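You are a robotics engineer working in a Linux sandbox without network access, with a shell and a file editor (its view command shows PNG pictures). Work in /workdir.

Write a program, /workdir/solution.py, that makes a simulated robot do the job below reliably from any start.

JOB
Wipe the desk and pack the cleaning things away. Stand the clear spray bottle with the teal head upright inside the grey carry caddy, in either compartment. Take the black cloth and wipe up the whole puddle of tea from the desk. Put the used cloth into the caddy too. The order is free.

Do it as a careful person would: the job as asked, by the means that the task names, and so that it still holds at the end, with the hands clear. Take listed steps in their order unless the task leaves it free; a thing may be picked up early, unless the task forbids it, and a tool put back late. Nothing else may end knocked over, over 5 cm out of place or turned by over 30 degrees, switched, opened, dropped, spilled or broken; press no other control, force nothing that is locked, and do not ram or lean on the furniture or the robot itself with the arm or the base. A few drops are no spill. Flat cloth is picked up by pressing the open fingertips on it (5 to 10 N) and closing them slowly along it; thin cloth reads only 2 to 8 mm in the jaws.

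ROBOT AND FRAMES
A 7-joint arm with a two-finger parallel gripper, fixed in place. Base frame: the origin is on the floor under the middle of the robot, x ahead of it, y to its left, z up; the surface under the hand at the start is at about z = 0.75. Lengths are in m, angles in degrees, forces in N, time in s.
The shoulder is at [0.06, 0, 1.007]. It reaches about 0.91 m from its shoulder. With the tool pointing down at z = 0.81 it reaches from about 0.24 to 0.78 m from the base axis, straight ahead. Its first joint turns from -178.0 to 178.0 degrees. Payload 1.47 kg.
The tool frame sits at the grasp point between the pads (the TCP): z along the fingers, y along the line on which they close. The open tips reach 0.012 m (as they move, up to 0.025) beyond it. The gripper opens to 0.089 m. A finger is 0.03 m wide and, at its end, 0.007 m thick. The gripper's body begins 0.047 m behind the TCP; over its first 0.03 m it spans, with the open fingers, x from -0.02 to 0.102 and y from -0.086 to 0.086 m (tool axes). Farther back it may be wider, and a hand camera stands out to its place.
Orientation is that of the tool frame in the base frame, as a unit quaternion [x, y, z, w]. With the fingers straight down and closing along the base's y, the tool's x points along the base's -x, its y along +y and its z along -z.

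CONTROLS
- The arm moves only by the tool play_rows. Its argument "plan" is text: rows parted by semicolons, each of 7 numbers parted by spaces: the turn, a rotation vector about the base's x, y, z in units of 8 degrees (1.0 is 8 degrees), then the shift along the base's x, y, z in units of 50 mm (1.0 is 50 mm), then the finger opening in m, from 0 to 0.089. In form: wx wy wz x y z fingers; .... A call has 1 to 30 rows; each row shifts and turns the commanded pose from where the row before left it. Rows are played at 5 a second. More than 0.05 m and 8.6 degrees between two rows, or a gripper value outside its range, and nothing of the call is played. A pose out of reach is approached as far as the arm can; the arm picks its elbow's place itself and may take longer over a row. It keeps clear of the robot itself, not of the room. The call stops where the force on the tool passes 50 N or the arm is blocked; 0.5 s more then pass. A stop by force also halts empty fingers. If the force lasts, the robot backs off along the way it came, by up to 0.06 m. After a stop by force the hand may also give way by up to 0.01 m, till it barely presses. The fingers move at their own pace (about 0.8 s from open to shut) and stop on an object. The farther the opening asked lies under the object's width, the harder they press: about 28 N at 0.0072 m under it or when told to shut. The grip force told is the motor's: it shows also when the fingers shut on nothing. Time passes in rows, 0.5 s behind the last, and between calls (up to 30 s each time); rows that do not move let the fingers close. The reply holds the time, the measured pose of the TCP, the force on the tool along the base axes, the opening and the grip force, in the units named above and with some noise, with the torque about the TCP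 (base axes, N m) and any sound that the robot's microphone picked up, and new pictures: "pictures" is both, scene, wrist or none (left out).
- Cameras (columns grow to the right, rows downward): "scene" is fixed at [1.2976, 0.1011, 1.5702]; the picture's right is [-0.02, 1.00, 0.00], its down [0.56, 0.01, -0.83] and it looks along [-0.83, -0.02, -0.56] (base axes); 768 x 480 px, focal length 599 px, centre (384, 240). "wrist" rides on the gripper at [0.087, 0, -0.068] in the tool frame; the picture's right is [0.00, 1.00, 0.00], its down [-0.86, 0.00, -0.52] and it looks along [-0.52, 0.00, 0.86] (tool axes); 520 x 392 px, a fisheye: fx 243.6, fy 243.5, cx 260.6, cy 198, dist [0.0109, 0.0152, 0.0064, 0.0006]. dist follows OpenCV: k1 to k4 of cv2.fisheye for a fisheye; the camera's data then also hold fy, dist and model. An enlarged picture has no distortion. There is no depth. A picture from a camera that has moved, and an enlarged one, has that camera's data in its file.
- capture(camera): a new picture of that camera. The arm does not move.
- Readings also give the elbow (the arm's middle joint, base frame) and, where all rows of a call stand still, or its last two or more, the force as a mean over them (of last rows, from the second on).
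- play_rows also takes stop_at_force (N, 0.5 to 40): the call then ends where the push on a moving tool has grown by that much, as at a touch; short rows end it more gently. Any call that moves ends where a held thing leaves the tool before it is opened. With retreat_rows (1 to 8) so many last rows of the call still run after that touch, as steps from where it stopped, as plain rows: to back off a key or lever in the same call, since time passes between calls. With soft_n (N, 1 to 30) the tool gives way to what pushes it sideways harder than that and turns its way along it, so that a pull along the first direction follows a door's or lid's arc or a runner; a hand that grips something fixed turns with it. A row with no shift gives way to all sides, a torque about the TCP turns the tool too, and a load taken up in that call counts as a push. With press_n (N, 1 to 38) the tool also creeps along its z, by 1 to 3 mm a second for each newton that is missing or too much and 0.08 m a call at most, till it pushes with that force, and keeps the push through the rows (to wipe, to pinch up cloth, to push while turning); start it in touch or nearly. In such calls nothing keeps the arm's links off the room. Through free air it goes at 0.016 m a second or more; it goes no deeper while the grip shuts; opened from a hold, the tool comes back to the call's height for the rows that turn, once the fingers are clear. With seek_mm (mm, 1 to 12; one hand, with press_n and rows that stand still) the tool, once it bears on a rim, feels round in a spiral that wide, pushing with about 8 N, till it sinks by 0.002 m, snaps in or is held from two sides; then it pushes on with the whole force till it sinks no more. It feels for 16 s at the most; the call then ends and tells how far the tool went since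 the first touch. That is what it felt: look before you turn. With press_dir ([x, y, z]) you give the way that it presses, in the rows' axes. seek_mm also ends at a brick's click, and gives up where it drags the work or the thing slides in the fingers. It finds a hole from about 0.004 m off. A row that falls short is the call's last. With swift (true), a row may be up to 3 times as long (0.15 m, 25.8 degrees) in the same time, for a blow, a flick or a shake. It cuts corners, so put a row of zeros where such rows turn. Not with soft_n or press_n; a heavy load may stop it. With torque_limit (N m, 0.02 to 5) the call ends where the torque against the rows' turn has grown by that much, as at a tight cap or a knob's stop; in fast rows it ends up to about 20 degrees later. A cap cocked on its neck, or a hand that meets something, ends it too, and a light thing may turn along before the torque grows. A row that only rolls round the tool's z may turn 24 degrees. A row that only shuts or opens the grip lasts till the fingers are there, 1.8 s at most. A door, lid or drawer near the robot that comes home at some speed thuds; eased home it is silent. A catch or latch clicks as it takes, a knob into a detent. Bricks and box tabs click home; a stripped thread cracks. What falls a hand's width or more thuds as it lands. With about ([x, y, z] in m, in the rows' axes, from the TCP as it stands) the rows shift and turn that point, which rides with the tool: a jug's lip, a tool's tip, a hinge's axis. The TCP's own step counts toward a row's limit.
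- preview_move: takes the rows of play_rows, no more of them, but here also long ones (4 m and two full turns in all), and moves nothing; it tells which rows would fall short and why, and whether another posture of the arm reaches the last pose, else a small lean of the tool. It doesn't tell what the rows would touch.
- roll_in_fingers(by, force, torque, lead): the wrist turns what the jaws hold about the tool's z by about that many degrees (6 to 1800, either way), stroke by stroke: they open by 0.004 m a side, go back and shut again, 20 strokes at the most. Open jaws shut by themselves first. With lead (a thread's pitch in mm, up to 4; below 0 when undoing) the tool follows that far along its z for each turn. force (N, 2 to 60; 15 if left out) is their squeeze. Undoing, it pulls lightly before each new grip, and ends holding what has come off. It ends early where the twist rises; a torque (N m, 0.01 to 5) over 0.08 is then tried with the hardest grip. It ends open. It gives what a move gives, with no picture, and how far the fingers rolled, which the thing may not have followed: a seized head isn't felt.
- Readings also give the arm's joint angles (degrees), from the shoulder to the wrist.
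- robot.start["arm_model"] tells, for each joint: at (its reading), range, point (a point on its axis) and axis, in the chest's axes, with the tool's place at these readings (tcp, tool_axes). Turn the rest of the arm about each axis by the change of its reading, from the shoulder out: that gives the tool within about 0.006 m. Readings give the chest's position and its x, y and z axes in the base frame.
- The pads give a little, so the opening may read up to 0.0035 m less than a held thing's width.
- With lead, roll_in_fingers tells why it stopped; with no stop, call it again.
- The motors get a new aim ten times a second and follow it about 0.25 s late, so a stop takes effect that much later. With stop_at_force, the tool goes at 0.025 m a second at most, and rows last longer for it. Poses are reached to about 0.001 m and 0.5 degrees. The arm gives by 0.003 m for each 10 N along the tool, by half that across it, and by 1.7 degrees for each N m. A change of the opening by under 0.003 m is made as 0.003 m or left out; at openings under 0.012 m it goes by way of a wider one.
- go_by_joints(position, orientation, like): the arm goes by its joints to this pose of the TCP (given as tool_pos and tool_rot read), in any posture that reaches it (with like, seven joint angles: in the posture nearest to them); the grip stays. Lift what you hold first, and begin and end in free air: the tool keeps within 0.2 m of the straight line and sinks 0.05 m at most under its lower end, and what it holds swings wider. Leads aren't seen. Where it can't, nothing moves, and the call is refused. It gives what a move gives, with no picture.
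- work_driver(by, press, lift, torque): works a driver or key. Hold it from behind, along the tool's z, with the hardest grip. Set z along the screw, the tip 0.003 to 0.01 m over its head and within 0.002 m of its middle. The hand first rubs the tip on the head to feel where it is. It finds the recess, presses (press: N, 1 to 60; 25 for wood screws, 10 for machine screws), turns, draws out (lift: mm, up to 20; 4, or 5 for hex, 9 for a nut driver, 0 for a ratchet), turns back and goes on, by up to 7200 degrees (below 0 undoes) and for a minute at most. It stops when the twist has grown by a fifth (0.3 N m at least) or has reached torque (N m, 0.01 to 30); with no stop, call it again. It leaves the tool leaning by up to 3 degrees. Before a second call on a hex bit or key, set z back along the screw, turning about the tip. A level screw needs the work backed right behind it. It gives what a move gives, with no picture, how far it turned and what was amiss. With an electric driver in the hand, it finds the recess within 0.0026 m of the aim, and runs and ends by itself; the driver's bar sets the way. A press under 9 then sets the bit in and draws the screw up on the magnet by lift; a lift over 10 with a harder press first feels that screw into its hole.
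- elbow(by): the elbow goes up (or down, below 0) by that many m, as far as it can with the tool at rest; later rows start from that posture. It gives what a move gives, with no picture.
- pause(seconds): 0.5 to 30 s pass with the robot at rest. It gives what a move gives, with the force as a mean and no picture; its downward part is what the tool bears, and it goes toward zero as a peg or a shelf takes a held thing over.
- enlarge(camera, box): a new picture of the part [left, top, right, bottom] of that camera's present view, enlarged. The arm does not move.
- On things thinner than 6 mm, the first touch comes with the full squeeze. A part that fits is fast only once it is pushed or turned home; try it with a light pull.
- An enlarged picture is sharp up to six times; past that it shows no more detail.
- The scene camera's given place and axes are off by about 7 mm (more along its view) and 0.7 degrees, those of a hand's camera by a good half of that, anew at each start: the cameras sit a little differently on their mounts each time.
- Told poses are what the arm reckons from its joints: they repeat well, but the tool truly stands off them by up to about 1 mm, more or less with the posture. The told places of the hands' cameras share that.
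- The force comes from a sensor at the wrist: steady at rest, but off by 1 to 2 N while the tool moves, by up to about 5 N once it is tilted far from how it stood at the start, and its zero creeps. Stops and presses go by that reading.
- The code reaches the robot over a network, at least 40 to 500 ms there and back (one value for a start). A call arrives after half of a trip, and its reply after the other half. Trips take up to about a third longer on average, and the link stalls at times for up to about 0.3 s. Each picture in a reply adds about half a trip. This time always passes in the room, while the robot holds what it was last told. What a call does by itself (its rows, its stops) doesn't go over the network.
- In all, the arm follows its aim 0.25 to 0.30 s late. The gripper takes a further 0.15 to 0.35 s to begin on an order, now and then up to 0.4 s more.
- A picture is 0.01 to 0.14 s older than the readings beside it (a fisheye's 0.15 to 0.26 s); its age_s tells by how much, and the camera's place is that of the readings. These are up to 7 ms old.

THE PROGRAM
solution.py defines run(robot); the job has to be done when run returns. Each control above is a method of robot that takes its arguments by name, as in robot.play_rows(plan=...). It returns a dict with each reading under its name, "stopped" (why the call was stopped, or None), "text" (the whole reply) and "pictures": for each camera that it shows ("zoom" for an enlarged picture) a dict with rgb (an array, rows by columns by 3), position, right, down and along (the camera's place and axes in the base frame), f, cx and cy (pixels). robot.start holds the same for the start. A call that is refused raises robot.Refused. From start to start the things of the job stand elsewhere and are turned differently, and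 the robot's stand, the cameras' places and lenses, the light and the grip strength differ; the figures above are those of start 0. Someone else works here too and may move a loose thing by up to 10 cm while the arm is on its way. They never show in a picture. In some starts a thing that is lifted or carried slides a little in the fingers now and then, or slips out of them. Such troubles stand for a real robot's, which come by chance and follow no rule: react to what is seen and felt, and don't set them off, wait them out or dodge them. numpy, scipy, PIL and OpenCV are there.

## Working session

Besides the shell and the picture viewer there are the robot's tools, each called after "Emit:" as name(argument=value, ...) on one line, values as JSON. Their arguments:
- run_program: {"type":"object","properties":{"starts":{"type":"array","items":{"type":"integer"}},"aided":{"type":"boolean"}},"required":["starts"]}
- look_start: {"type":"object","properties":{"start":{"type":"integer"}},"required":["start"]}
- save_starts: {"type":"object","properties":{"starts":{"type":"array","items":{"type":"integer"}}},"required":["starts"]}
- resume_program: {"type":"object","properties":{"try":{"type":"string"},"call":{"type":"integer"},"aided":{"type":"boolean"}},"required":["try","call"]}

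Start 0 reads:
t: 0.0
tool_pos: [0.3122, -0.0714, 1.2887]
tool_rot: [0.0, 1.0, 0.001, -0.001]
ft_force: [0.0, 0.0, 0.0]
torque: [0.0, 0.0, 0.0]
opening: 0.0888
grasp_force: 0.2
joint angles: [-91.0, -36.2, 32.3, 81.5, 23.6, 127.9, 130.9]
elbow: [0.091, 0.137, 1.2701]
chest position: [0.0, -0.0, 1.0071]
chest axes: [[1.0, 0.0, 0.0], [0.0, 1.0, 0.0], [0.0, 0.0, 1.0]]
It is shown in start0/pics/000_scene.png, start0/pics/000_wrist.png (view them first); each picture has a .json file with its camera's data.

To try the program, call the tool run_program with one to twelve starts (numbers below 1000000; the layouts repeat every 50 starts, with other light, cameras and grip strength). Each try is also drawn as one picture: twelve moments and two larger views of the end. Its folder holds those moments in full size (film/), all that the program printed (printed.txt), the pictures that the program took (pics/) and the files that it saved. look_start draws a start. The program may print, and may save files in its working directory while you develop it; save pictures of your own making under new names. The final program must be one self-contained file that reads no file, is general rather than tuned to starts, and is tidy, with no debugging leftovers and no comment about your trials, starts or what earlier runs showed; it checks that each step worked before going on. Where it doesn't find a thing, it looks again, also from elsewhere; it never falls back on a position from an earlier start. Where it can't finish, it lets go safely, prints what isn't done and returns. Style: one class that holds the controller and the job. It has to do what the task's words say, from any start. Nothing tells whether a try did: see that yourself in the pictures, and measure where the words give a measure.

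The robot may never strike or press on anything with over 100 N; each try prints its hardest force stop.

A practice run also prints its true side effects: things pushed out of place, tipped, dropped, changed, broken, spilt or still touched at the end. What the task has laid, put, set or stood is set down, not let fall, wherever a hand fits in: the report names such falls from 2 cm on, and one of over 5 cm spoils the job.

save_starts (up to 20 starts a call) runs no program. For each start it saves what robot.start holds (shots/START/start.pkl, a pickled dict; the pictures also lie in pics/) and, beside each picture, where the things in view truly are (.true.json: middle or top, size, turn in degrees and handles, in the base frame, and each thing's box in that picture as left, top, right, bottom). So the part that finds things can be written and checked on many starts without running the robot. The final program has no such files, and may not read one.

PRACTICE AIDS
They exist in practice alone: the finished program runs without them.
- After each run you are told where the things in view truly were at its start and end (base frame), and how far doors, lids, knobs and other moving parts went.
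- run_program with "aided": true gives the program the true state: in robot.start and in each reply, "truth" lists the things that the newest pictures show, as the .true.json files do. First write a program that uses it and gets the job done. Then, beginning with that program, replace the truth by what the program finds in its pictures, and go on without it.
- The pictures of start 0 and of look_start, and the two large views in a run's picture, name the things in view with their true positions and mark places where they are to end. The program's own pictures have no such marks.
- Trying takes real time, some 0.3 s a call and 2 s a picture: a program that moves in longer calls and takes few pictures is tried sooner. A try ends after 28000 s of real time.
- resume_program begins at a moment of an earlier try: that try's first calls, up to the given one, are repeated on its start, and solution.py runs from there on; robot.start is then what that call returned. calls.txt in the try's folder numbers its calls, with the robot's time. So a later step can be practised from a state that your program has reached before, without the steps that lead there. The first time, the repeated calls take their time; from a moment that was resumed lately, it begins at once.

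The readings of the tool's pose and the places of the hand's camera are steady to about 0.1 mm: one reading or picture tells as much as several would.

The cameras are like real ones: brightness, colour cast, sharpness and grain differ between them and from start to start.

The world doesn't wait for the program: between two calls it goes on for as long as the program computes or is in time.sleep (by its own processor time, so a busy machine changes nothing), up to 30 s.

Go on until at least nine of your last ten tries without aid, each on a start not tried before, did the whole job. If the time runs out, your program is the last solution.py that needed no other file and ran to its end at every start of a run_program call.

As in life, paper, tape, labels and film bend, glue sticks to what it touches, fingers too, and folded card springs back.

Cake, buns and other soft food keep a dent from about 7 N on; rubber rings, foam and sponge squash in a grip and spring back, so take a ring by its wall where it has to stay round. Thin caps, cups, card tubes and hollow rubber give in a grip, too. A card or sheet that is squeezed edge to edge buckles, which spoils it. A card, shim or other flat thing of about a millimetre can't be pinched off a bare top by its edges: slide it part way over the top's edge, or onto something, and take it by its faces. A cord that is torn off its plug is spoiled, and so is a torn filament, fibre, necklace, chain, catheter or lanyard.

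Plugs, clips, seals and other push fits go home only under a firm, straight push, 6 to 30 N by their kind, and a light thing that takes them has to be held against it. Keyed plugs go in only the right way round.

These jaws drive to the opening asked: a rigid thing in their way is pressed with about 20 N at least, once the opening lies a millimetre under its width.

```bash
cd /workdir; ls -laR . | head -50; cat start0/pics/*.json; nproc; python3 -V; python3 -c "import cv2,scipy,numpy;print(cv2.__version__,scipy.__version__,numpy.__version__)"
```

```text
.:
total 16
drwxr-xr-x  4 agent agent 4096 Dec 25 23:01 .
drwxr-xr-x 22 root  root  4096 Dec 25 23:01 ..
drwxr-xr-x  2 agent agent 4096 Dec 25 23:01 pics
drwxr-xr-x  3 agent agent 4096 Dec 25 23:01 start0

./pics:
total 8
drwxr-xr-x 2 agent agent 4096 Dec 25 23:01 .
drwxr-xr-x 4 agent agent 4096 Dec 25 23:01 ..

./start0:
total 12
drwxr-xr-x 3 agent agent 4096 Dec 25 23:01 .
drwxr-xr-x 4 agent agent 4096 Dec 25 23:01 ..
drwxr-xr-x 2 agent agent 4096 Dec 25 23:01 pics

./start0/pics:
total 748
drwxr-xr-x 2 agent agent   4096 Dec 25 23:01 .
drwxr-xr-x 3 agent agent   4096 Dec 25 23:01 ..
-rw-r--r-- 1 agent agent    198 Jan  1  1970 000_scene.json
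-rw-r--r-- 1 agent agent 531775 Jan  1  1970 000_scene.png
-rw-r--r-- 1 agent agent    270 Jan  1  1970 000_wrist.json
-rw-r--r-- 1 agent agent 214339 Jan  1  1970 000_wrist.png
{"position": [1.2976, 0.1011, 1.5702], "right": [-0.0247, 0.9997, 0.0], "down": [0.5555, 0.0137, -0.8314], "along": [-0.8311, -0.0205, -0.5557], "f": 599.3, "cx": 384.0, "cy": 240.0, "age_s": 0.088}{"position": [0.2246, -0.0708, 1.3568], "right": [-0.0019, 1.0, 0.002], "down": [0.8568, 0.0007, 0.5156], "along": [0.5156, 0.0027, -0.8568], "f": 243.6, "cx": 260.6, "cy": 198.0, "fy": 243.5, "dist": [0.0109, 0.0152, 0.0064, 0.0006], "model": "fisheye", "age_s": 0.196}2
Python 3.13.15
4.12.0 1.16.1 2.3.5
```

View /workdir/start0/pics/000_scene.png

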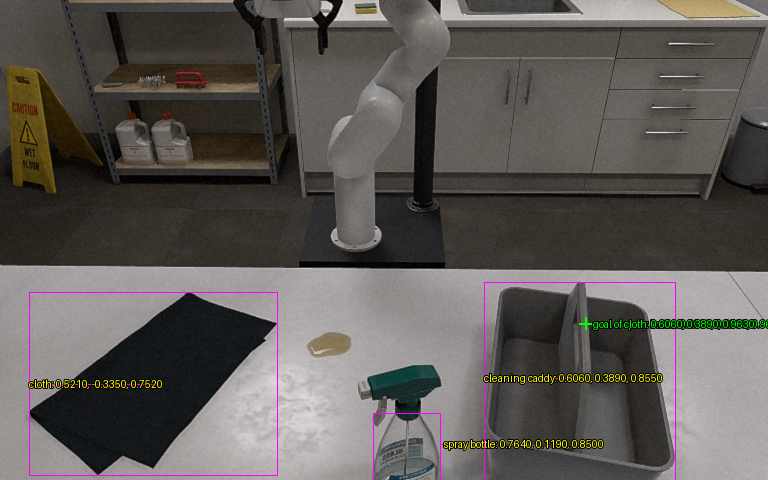

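View /workdir/start0/pics/000_wrist.png

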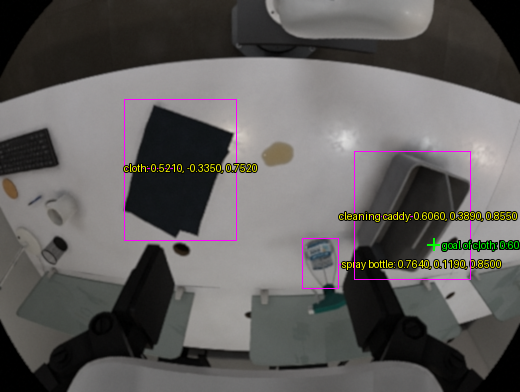

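Emit:
save_starts(starts=[0,1,2,3,4,5,6,7,8,9,10,11,12,13,14,15,16,17,18,19])

```text
shots/0: start.pkl, pics/000_scene.true.json, pics/000_wrist.true.json
shots/1: start.pkl, pics/000_scene.true.json, pics/000_wrist.true.json
shots/2: start.pkl, pics/000_scene.true.json, pics/000_wrist.true.json
shots/3: start.pkl, pics/000_scene.true.json, pics/000_wrist.true.json
shots/4: start.pkl, pics/000_scene.true.json, pics/000_wrist.true.json
shots/5: start.pkl, pics/000_scene.true.json, pics/000_wrist.true.json
shots/6: start.pkl, pics/000_scene.true.json, pics/000_wrist.true.json
shots/7: start.pkl, pics/000_scene.true.json, pics/000_wrist.true.json
shots/8: start.pkl, pics/000_scene.true.json, pics/000_wrist.true.json
shots/9: start.pkl, pics/000_scene.true.json, pics/000_wrist.true.json
shots/10: start.pkl, pics/000_scene.true.json, pics/000_wrist.true.json
shots/11: start.pkl, pics/000_scene.true.json, pics/000_wrist.true.json
shots/12: start.pkl, pics/000_scene.true.json, pics/000_wrist.true.json
shots/13: start.pkl, pics/000_scene.true.json, pics/000_wrist.true.json
shots/14: start.pkl, pics/000_scene.true.json, pics/000_wrist.true.json
shots/15: start.pkl, pics/000_scene.true.json, pics/000_wrist.true.json
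shots/16: start.pkl, pics/000_scene.true.json, pics/000_wrist.true.json
shots/17: start.pkl, pics/000_scene.true.json, pics/000_wrist.true.json
shots/18: start.pkl, pics/000_scene.true.json, pics/000_wrist.true.json
shots/19: start.pkl, pics/000_scene.true.json, pics/000_wrist.true.json
```

```bash
cd /workdir; ls shots/0 shots/0/pics; cat shots/0/pics/*.true.json; python3 -c "
import pickle,numpy as np
d=pickle.load(open('shots/0/start.pkl','rb'))
def sh(d,i=0):
    for k,v in d.items():
        if isinstance(v,dict): print(' '*i,k); sh(v,i+2)
        elif isinstance(v,np.ndarray) and v.size>20: print(' '*i,k,v.shape,v.dtype)
        else: print(' '*i,k,repr(v))
sh(d)
"
```

```text
shots/0:
pics
start.pkl

shots/0/pics:
000_scene.json
000_scene.png
000_scene.true.json
000_wrist.json
000_wrist.png
000_wrist.true.json
{"time_s": 0.0, "things": [{"name": "spray bottle", "centre": [0.764, 0.119, 0.85], "size": [0.101, 0.06, 0.2], "yaw": -71.0, "tilt": 0, "foot_top_z": [0.75, 0.95], "box": [373, 413, 440, 480]}, {"name": "cleaning caddy", "centre": [0.606, 0.389, 0.855], "size": [0.36, 0.26, 0.21], "yaw": -12.0, "tilt": 0, "foot_top_z": [0.75, 0.96], "handles": [[0.606, 0.389, 0.948]], "box": [484, 282, 675, 480]}, {"name": "cloth", "centre": [0.521, -0.335, 0.752], "corners": [[0.731, -0.278, 0.751], [0.391, -0.14, 0.751], [0.303, -0.347, 0.76], [0.631, -0.527, 0.752]], "top_z": 0.762, "own_corners": [[0.391, -0.14, 0.751], [0.44, -0.154, 0.751], [0.745, -0.36, 0.751], [0.731, -0.278, 0.751]], "lies_open": 0.54, "box": [29, 292, 277, 475]}]}{"time_s": 0.0, "things": [{"name": "spray bottle", "centre": [0.764, 0.119, 0.85], "size": [0.101, 0.06, 0.2], "yaw": -71.0, "tilt": 0, "foot_top_z": [0.75, 0.95], "box": [302, 238, 338, 288]}, {"name": "cleaning caddy", "centre": [0.606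, 0.389, 0.855], "size": [0.36, 0.26, 0.21], "yaw": -12.0, "tilt": 0, "foot_top_z": [0.75, 0.96], "handles": [[0.606, 0.389, 0.948]], "box": [354, 151, 470, 279]}, {"name": "cloth", "centre": [0.521, -0.335, 0.752], "corners": [[0.731, -0.278, 0.751], [0.391, -0.14, 0.751], [0.303, -0.347, 0.76], [0.631, -0.527, 0.752]], "top_z": 0.762, "own_corners": [[0.391, -0.14, 0.751], [0.44, -0.154, 0.751], [0.745, -0.36, 0.751], [0.731, -0.278, 0.751]], "lies_open": 0.54, "box": [124, 99, 236, 240]}]} stopped None
 text 't: 0.0\ntool_pos: [0.3122, -0.0714, 1.2887]\ntool_rot: [0.0, 1.0, 0.001, -0.001]\nft_force: [0.0, 0.0, 0.0]\ntorque: [0.0, 0.0, 0.0]\nopening: 0.0888\ngrasp_force: 0.2\njoint angles: [-91.0, -36.2, 32.3, 81.5, 23.6, 127.9, 130.9]\nelbow: [0.091, 0.137, 1.2701]\nchest position: [0.0, -0.0, 1.0071]\nchest axes: [[1.0, 0.0, 0.0], [0.0, 1.0, 0.0], [0.0, 0.0, 1.0]]'
 t 0.0
 tool_pos [0.3122, -0.0714, 1.2887]
 tool_rot [0.0, 1.0, 0.001, -0.001]
 ft_force [0.0, 0.0, 0.0]
 torque [0.0, 0.0, 0.0]
 opening 0.0888
 grasp_force 0.2
 joint angles [-91.0, -36.2, 32.3, 81.5, 23.6, 127.9, 130.9]
 elbow [0.091, 0.137, 1.2701]
 chest position [0.0, -0.0, 1.0071]
 chest axes [[1.0, 0.0, 0.0], [0.0, 1.0, 0.0], [0.0, 0.0, 1.0]]
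 pictures
   scene
     position array([1.2976, 0.1011, 1.5702])
     right array([-0.0247,  0.9997,  0.    ])
     down array([ 0.5555,  0.0137, -0.8314])
     along array([-0.8311, -0.0205, -0.5557])
     f 599.3
     cx 384.0
     cy 240.0
     age_s 0.088
     rgb (480, 768, 3) uint8
   wrist
     position array([ 0.2246, -0.0708,  1.3568])
     right array([-0.0019,  1.    ,  0.002 ])
     down array([8.568e-01, 7.000e-04, 5.156e-01])
     along array([ 0.5156,  0.0027, -0.8568])
     f 243.6
     cx 260.6
     cy 198.0
     fy 243.5
     dist array([0.0109, 0.0152, 0.0064, 0.0006])
     model 'fisheye'
     age_s 0.196
     rgb (392, 520, 3) uint8
 arm_model
   at [-91.05, -36.2, 32.31, 81.5, 23.57, 127.94, 130.93]
   range [[-175.0, 175.0], [-116.0, 118.0], [-175.0, 175.0], [-3.0, 181.0], [-175.0, 175.0], [-95.0, 178.0], [-175.0, 175.0]]
   point [[0.06, 0.0, 0.0], [0.06, 0.0, 0.0], [0.0632, 0.173, 0.2364], [0.0906, 0.1367, 0.2626], [0.2628, -0.0145, 0.5287], [0.2628, -0.0145, 0.5287], [0.3124, -0.0717, 0.4315]]
   axis [[0.0, 0.0, 1.0], [0.9998, -0.0183, 0.0], [0.0108, 0.5905, 0.8069], [0.8529, 0.4158, -0.3157], [0.5178, -0.5968, 0.613], [0.7552, 0.6555, 0.0002], [-0.0014, 0.0019, -1.0]]
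   slides [False, False, False, False, False, False, False]
   tcp [0.3122, -0.0714, 0.2817]
   tool_axes [[-1.0, -0.0004, 0.0014], [-0.0004, 1.0, 0.0019], [-0.0014, 0.0019, -1.0]]
```

```bash
cd /workdir; mkdir -p v; cat > mont.py <<'E'
import sys,cv2,numpy as np
def mont(files,out,cols=3,scale=1.0,labels=None):
    ims=[cv2.imread(f) if isinstance(f,str) else f for f in files]
    ims=[cv2.resize(i,None,fx=scale,fy=scale,interpolation=cv2.INTER_AREA if scale<1 else cv2.INTER_CUBIC) for i in ims]
    h=max(i.shape[0] for i in ims);w=max(i.shape[1] for i in ims)
    rows=(len(ims)+cols-1)//cols
    M=np.zeros((rows*h,cols*w,3),np.uint8)
    for k,i in enumerate(ims):
        r,c=divmod(k,cols); M[r*h:r*h+i.shape[0],c*w:c*w+i.shape[1]]=i
        if labels: cv2.putText(M,str(labels[k]),(c*w+4,r*h+18),0,0.6,(0,255,255),2)
    cv2.imwrite(out,M)
E
python3 -c "
from mont import *
mont([f'shots/{i}/pics/000_scene.png' for i in range(20)],'v/s.png',4,0.62,list(range(20)))
mont([f'shots/{i}/pics/000_wrist.png' for i in range(20)],'v/w.png',5,0.75,list(range(20)))
"
```

```text
(no output)
```

View /workdir/v/s.png

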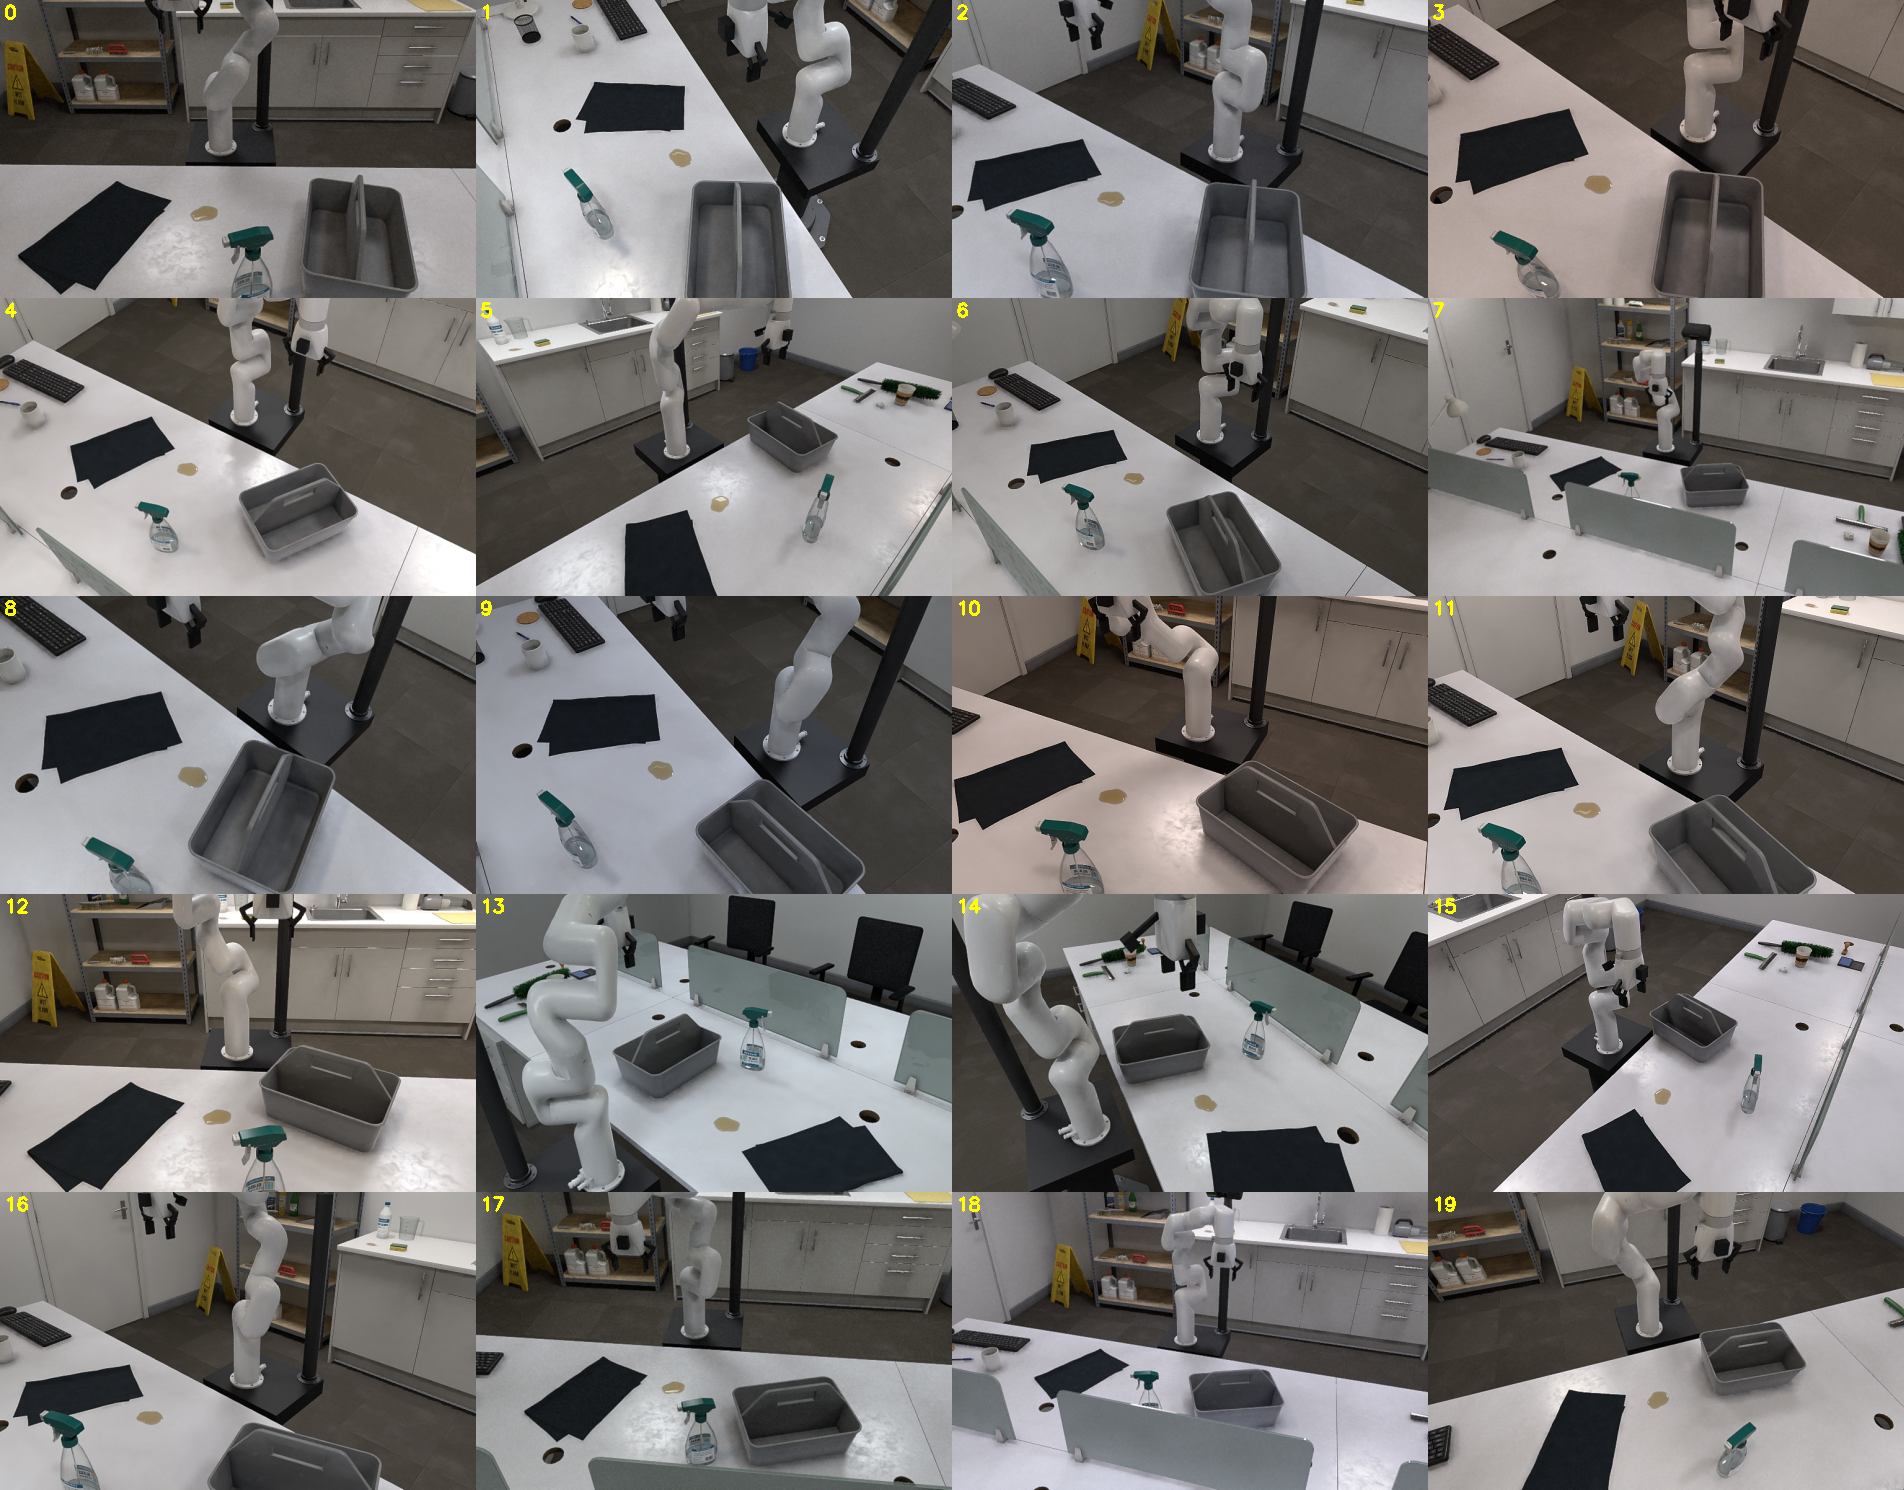

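View /workdir/v/w.png

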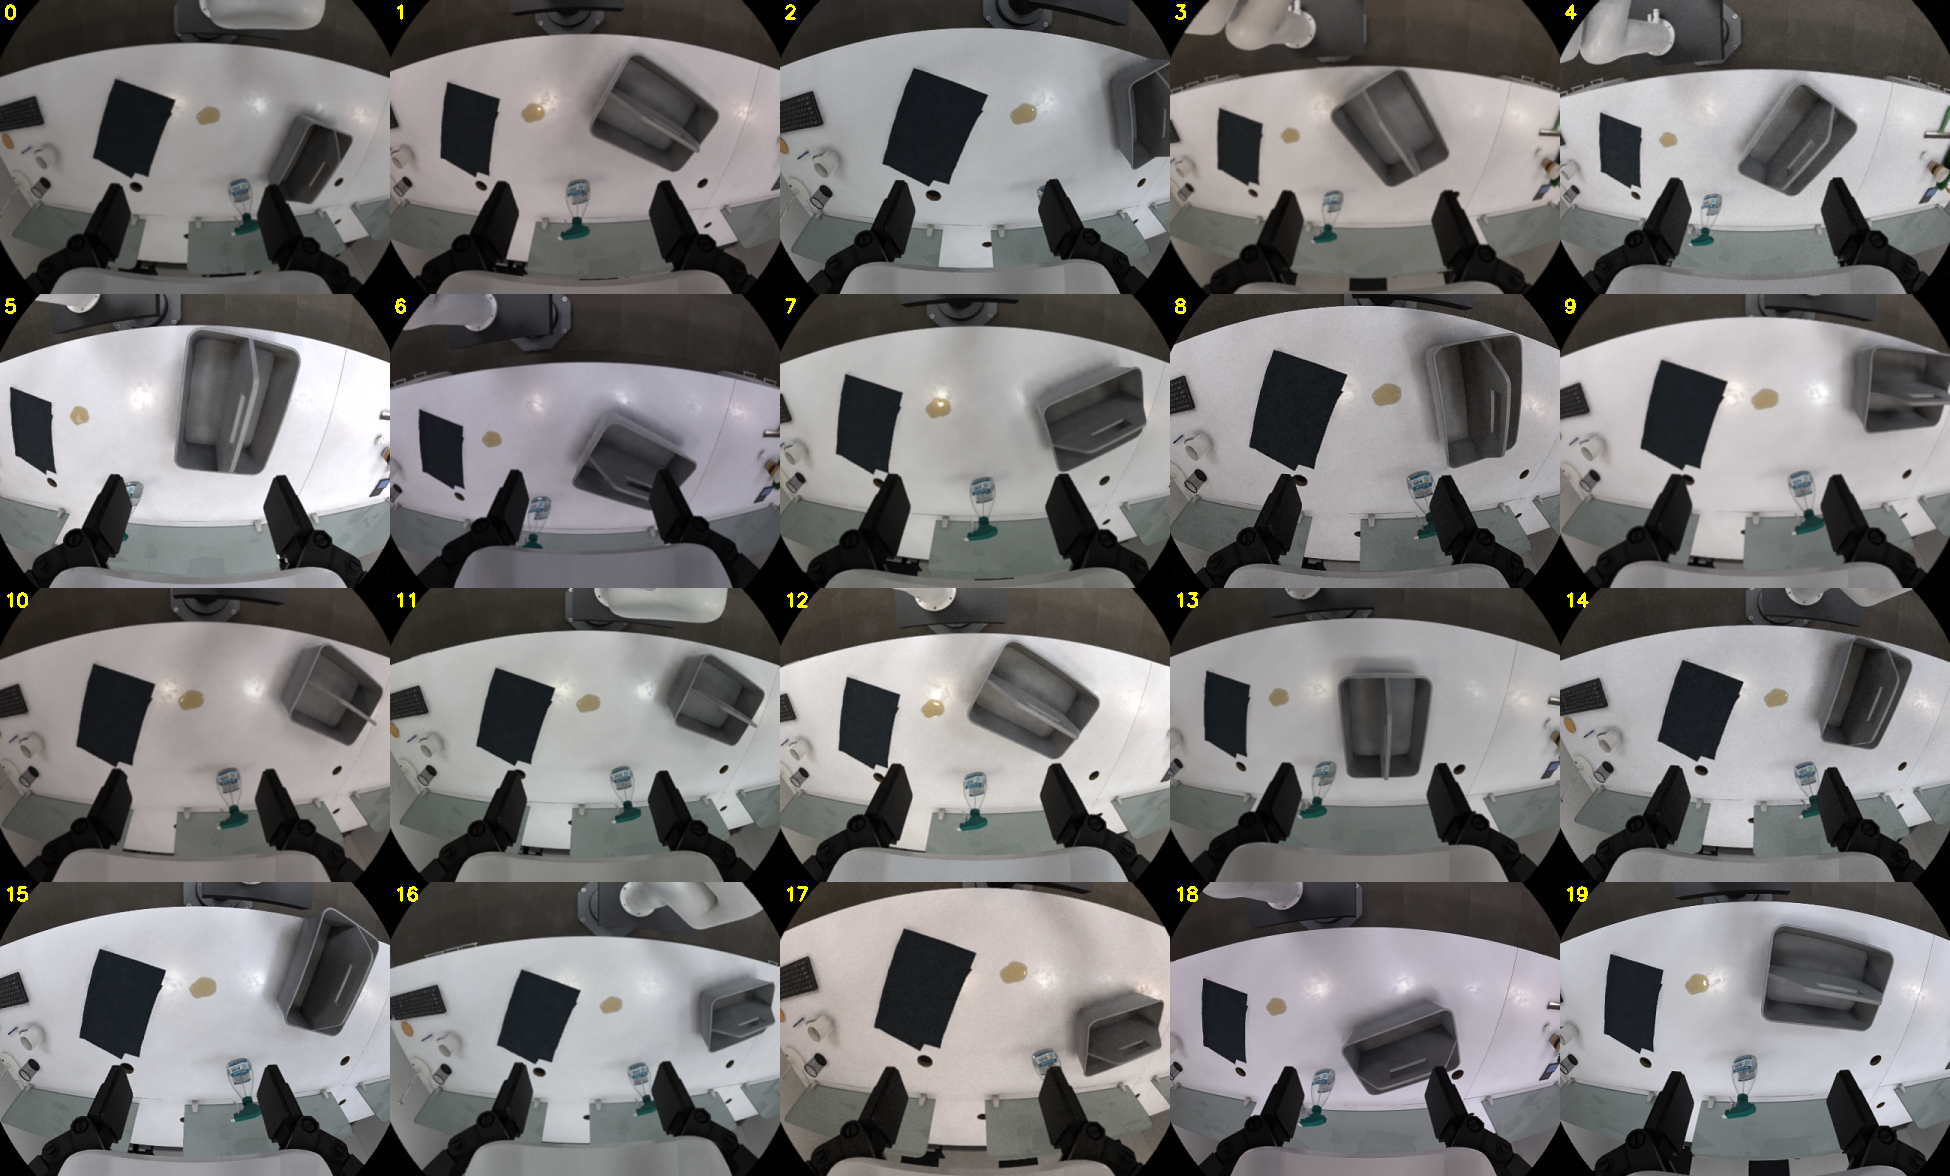

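```bash
cd /workdir; python3 -c "
import pickle,json,numpy as np
for i in range(20):
    d=pickle.load(open(f'shots/{i}/start.pkl','rb'))
    T={}
    for c in ('scene','wrist'):
        for t in json.load(open(f'shots/{i}/pics/000_{c}.true.json'))['things']: T[t['name']]=t
    b=T.get('spray bottle',{});c=T['cleaning caddy'];l=T['cloth']
    print(i,'B',b.get('centre'),b.get('yaw'),b.get('size'),'C',c['centre'],c['yaw'],c['size'],'L',l['centre'],l['top_z'],[k for k in T if k not in('spray bottle','cleaning caddy','cloth')])
    print('     tcp',d['tool_pos'],d['tool_rot'],d['joint angles'],d['chest position'],d['arm_model']['point'][0],'f',d['pictures']['wrist']['f'],d['pictures']['scene']['f'],d['pictures']['scene']['position'])
"
```

```text
0 B [0.764, 0.119, 0.85] -71.0 [0.101, 0.06, 0.2] C [0.606, 0.389, 0.855] -12.0 [0.36, 0.26, 0.21] L [0.521, -0.335, 0.752] 0.762 []
     tcp [0.3122, -0.0714, 1.2887] [0.0, 1.0, 0.001, -0.001] [-91.0, -36.2, 32.3, 81.5, 23.6, 127.9, 130.9] [0.0, -0.0, 1.0071] [0.06, 0.0, 0.0] f 243.6 599.3 [1.2976 0.1011 1.5702]
1 B [0.814, 0.069, 0.85] -71.0 [0.101, 0.06, 0.2] C [0.484, 0.316, 0.855] -116.0 [0.36, 0.26, 0.21] L [0.571, -0.386, 0.752] 0.762 []
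     tcp [0.3793, 0.0958, 1.2551] [0.0, 1.0, -0.001, 0.0] [90.6, -29.2, -43.1, 83.1, -22.1, 117.2, -139.2] [-0.0, 0.0003, 1.0069] [0.06, 0.0, 0.0] f 243.6 597.5 [0.7146 0.6604 1.7937]
2 B [0.814, 0.019, 0.85] -71.0 [0.101, 0.06, 0.2] C [0.442, 0.336, 0.855] 30.0 [0.36, 0.26, 0.21] L [0.571, -0.435, 0.752] 0.762 []
     tcp [0.3976, -0.2797, 1.1961] [0.001, 1.0, 0.0, 0.0] [-12.0, -2.6, -26.5, 81.4, -1.1, 100.9, 141.4] [-0.0, 0.0001, 1.0071] [0.06, 0.0, 0.0] f 243.6 659.4 [1.0769 0.6627 1.6351]
3 B [0.764, 0.069, 0.85] -71.0 [0.101, 0.06, 0.2] C [0.397, 0.314, 0.855] -146.0 [0.36, 0.26, 0.21] L [0.521, -0.386, 0.752] 0.762 []
     tcp [0.2289, 0.2238, 1.2944] [0.001, 1.0, 0.0, -0.001] [49.9, -20.1, 1.8, 79.5, 0.8, 120.6, -127.9] [-0.0001, 0.0, 1.0068] [0.06, 0.0, 0.0] f 243.6 659.4 [0.8581 0.5835 1.792 ]
4 B [0.764, 0.119, 0.85] -71.0 [0.101, 0.06, 0.2] C [0.425, 0.456, 0.855] 148.0 [0.36, 0.26, 0.21] L [0.521, -0.335, 0.752] 0.762 []
     tcp [0.2148, 0.3273, 1.2784] [0.0, 1.0, 0.0, 0.0] [66.9, -7.7, -1.8, 71.5, -0.3, 116.2, -115.1] [0.0001, 0.0, 1.0071] [0.06, 0.0, 0.0] f 243.6 659.4 [1.1776 0.721  2.0899]
5 B [0.764, 0.069, 0.85] -71.0 [0.101, 0.06, 0.2] C [0.405, 0.413, 0.855] -7.0 [0.36, 0.26, 0.21] L [0.521, -0.386, 0.752] 0.762 []
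     tcp [0.3286, 0.326, 1.1918] [0.0, 1.0, 0.0, 0.001] [50.0, -6.0, 0.5, 86.2, 0.0, 99.7, -129.5] [-0.0, -0.0, 1.0071] [0.06, 0.0, 0.0] f 243.6 457.7 [ 0.9963 -0.5852  1.5911]
6 B [0.814, 0.119, 0.85] -71.0 [0.101, 0.06, 0.2] C [0.565, 0.481, 0.855] 64.0 [0.36, 0.26, 0.21] L [0.571, -0.336, 0.752] 0.762 []
     tcp [0.2802, 0.3176, 1.2037] [0.0, 1.0, 0.0, 0.0] [54.3, -11.9, 0.8, 90.1, 0.2, 101.7, -124.9] [0.0, -0.0001, 1.0069] [0.06, 0.0, 0.0] f 243.6 659.4 [1.2442 0.9897 1.8919]
7 B [0.814, 0.119, 0.85] -71.0 [0.101, 0.06, 0.2] C [0.487, 0.473, 0.855] 117.0 [0.36, 0.26, 0.21] L [0.571, -0.335, 0.752] 0.762 []
     tcp [0.3803, 0.0937, 1.232] [0.0, 1.0, 0.0, 0.0] [72.5, -26.3, -35.6, 90.5, -15.9, 110.6, -145.9] [0.0002, 0.0, 1.0071] [0.06, 0.0, 0.0] f 243.6 659.4 [2.3796 0.976  2.145 ]
8 B [0.764, 0.119, 0.85] -71.0 [0.101, 0.06, 0.2] C [0.427, 0.226, 0.855] -161.0 [0.36, 0.26, 0.21] L [0.521, -0.336, 0.752] 0.762 []
     tcp [0.3803, -0.0918, 1.1934] [0.002, 1.0, -0.003, 0.0] [-101.0, -45.7, 43.2, 98.5, 32.3, 114.2, 127.1] [0.0001, 0.0001, 1.0071] [0.06, 0.0, 0.0] f 243.6 650.3 [0.8123 0.4874 1.7587]
9 B [0.764, 0.019, 0.85] -71.0 [0.101, 0.06, 0.2] C [0.357, 0.325, 0.855] -83.0 [0.36, 0.26, 0.21] L [0.521, -0.435, 0.752] 0.762 []
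     tcp [0.3602, -0.1538, 1.2301] [0.0, 1.0, 0.0, 0.0] [-38.3, -18.7, 7.9, 91.2, 2.6, 107.3, 149.9] [0.0, -0.0001, 1.007] [0.06, 0.0, 0.0] f 243.6 659.4 [0.7373 0.6346 1.7843]
10 B [0.814, 0.069, 0.85] -71.0 [0.101, 0.06, 0.2] C [0.441, 0.412, 0.855] -108.0 [0.36, 0.26, 0.21] L [0.571, -0.386, 0.752] 0.762 []
     tcp [0.3866, -0.0631, 1.244] [0.0, 1.0, 0.0, 0.001] [99.6, -52.9, -39.9, 82.5, -44.7, 133.2, -141.2] [0.0001, 0.0001, 1.0071] [0.06, 0.0, 0.0] f 243.6 659.4 [1.2027 0.5595 1.655 ]
11 B [0.764, 0.069, 0.85] -71.0 [0.101, 0.06, 0.2] C [0.392, 0.395, 0.855] 74.0 [0.36, 0.26, 0.21] L [0.521, -0.385, 0.752] 0.762 []
     tcp [0.3083, -0.0872, 1.2803] [0.0, 1.0, 0.0, 0.0] [-92.1, -36.9, 31.7, 84.3, 23.0, 126.0, 128.0] [0.0002, 0.0002, 1.007] [0.06, 0.0, 0.0] f 243.6 659.4 [0.9977 0.7144 1.6459]
12 B [0.764, 0.119, 0.85] -71.0 [0.101, 0.06, 0.2] C [0.4, 0.304, 0.855] -117.0 [0.36, 0.26, 0.21] L [0.521, -0.336, 0.752] 0.762 []
     tcp [0.2962, 0.1209, 1.2618] [0.0, 1.0, 0.0, 0.0] [66.4, -30.7, -20.4, 91.4, -11.5, 117.2, -136.7] [0.0002, -0.0, 1.0069] [0.06, 0.0, 0.0] f 243.6 604.3 [1.3127 0.1249 1.5223]
13 B [0.764, 0.019, 0.85] -71.0 [0.101, 0.06, 0.2] C [0.538, 0.248, 0.855] 1.0 [0.36, 0.26, 0.21] L [0.521, -0.436, 0.752] 0.762 []
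     tcp [0.3423, 0.1909, 1.2647] [0.001, 1.0, 0.0, 0.0] [51.7, -14.2, -13.0, 80.2, -3.5, 113.6, -142.2] [-0.0001, 0.0002, 1.007] [0.06, 0.0, 0.0] f 243.6 659.4 [-0.2963 -0.8037  1.6698]
14 B [0.764, 0.069, 0.85] -71.0 [0.101, 0.06, 0.2] C [0.399, 0.217, 0.855] -10.0 [0.36, 0.26, 0.21] L [0.521, -0.386, 0.752] 0.762 []
     tcp [0.3235, -0.1492, 1.292] [0.001, 1.0, 0.001, 0.0] [-32.8, -16.5, 2.1, 77.0, 0.8, 119.5, 149.8] [-0.0002, -0.0001, 1.0071] [0.06, 0.0, 0.0] f 243.6 457.4 [ 0.0905 -0.6654  1.5351]
15 B [0.764, 0.019, 0.85] -71.0 [0.101, 0.06, 0.2] C [0.365, 0.263, 0.855] -12.0 [0.36, 0.26, 0.21] L [0.521, -0.436, 0.752] 0.762 []
     tcp [0.3602, -0.1541, 1.2308] [0.0, 1.0, 0.0, 0.0] [-38.6, -18.6, 8.1, 91.1, 2.7, 107.4, 149.9] [-0.0, -0.0, 1.007] [0.06, 0.0, 0.0] f 243.6 564.4 [ 0.9743 -0.8893  1.8663]
16 B [0.764, 0.069, 0.85] -71.0 [0.101, 0.06, 0.2] C [0.432, 0.472, 0.855] -72.0 [0.36, 0.26, 0.21] L [0.521, -0.386, 0.752] 0.762 []
     tcp [0.2714, -0.1694, 1.3005] [-0.001, 1.0, -0.001, 0.0] [-34.0, -20.7, -2.7, 78.6, -1.2, 122.1, 142.7] [-0.0002, -0.0, 1.007] [0.06, 0.0, 0.0] f 243.6 655.2 [1.0519 0.8398 1.5733]
17 B [0.764, 0.119, 0.85] -71.0 [0.101, 0.06, 0.2] C [0.627, 0.401, 0.855] 106.0 [0.36, 0.26, 0.21] L [0.521, -0.336, 0.752] 0.762 []
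     tcp [0.4099, -0.145, 1.2273] [0.0, 1.0, 0.0, 0.0] [-44.9, -11.7, 18.1, 84.9, 3.8, 106.3, 153.9] [0.0002, 0.0001, 1.007] [0.06, 0.0, 0.0] f 243.6 659.4 [1.5713 0.2371 1.8255]
18 B [0.764, 0.069, 0.85] -71.0 [0.101, 0.06, 0.2] C [0.588, 0.376, 0.855] -67.0 [0.36, 0.26, 0.21] L [0.521, -0.386, 0.752] 0.762 []
     tcp [0.3058, 0.2445, 1.2396] [0.0, 1.0, 0.0, 0.0] [44.8, -15.7, 0.1, 87.1, 0.0, 108.7, -135.1] [-0.0, -0.0001, 1.007] [0.06, 0.0, 0.0] f 243.6 659.4 [1.9461 0.5833 1.8848]
19 B [0.764, 0.069, 0.85] -71.0 [0.101, 0.06, 0.2] C [0.416, 0.316, 0.855] -97.0 [0.36, 0.26, 0.21] L [0.521, -0.386, 0.752] 0.762 []
     tcp [0.3748, 0.1138, 1.2474] [0.001, 1.0, 0.001, -0.001] [92.7, -29.9, -42.7, 85.3, -21.9, 115.8, -135.9] [0.0003, -0.0001, 1.0071] [0.06, 0.0, 0.0] f 243.6 484.7 [ 1.038  -0.2463  1.7622]
```

Emit:
look_start(start=4)

```text
t: 0.0
tool_pos: [0.2148, 0.3273, 1.2784]
tool_rot: [0.0, 1.0, 0.0, 0.0]
ft_force: [0.0, 0.0, 0.0]
torque: [0.0, 0.0, 0.0]
opening: 0.0888
grasp_force: 0.1
joint angles: [66.9, -7.7, -1.8, 71.5, -0.3, 116.2, -115.1]
elbow: [0.066, 0.0109, 1.3039]
chest position: [0.0001, 0.0, 1.0071]
chest axes: [[1.0, 0.0, 0.0], [0.0, 1.0, 0.0], [0.0, 0.0, 1.0]]
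pictures: runs/002_start4/pics/000_scene.png, runs/002_start4/pics/000_wrist.png
```

View /workdir/runs/002_start4/pics/000_scene.png

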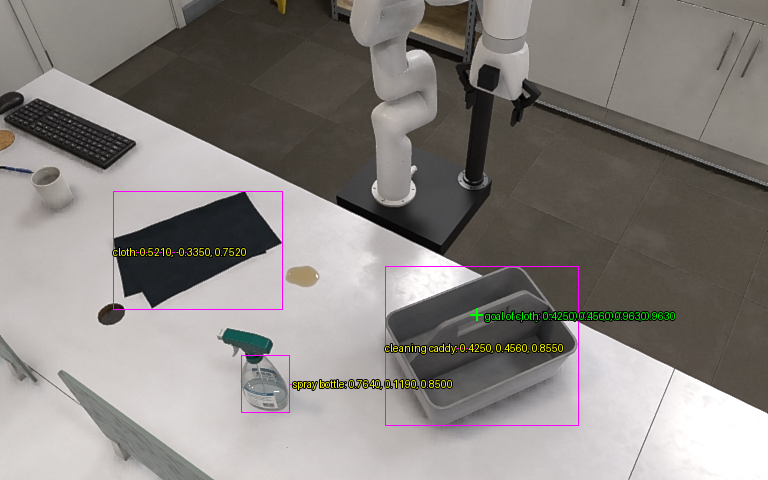

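```bash
cd /workdir; python3 -c "
from mont import *
import cv2
a=cv2.imread('shots/2/pics/000_scene.png')[320:480,60:240]
b=cv2.imread('shots/17/pics/000_scene.png')[310:450,300:420]
c=cv2.imread('shots/13/pics/000_scene.png')[170:300,400:500]
d=cv2.imread('shots/0/pics/000_scene.png')[350:480,340:470]
e=cv2.imread('shots/5/pics/000_scene.png')[270:410,500:610]
mont([a,b,c,d,e],'v/b.png',3,4)
"
```

```text
(no output)
```

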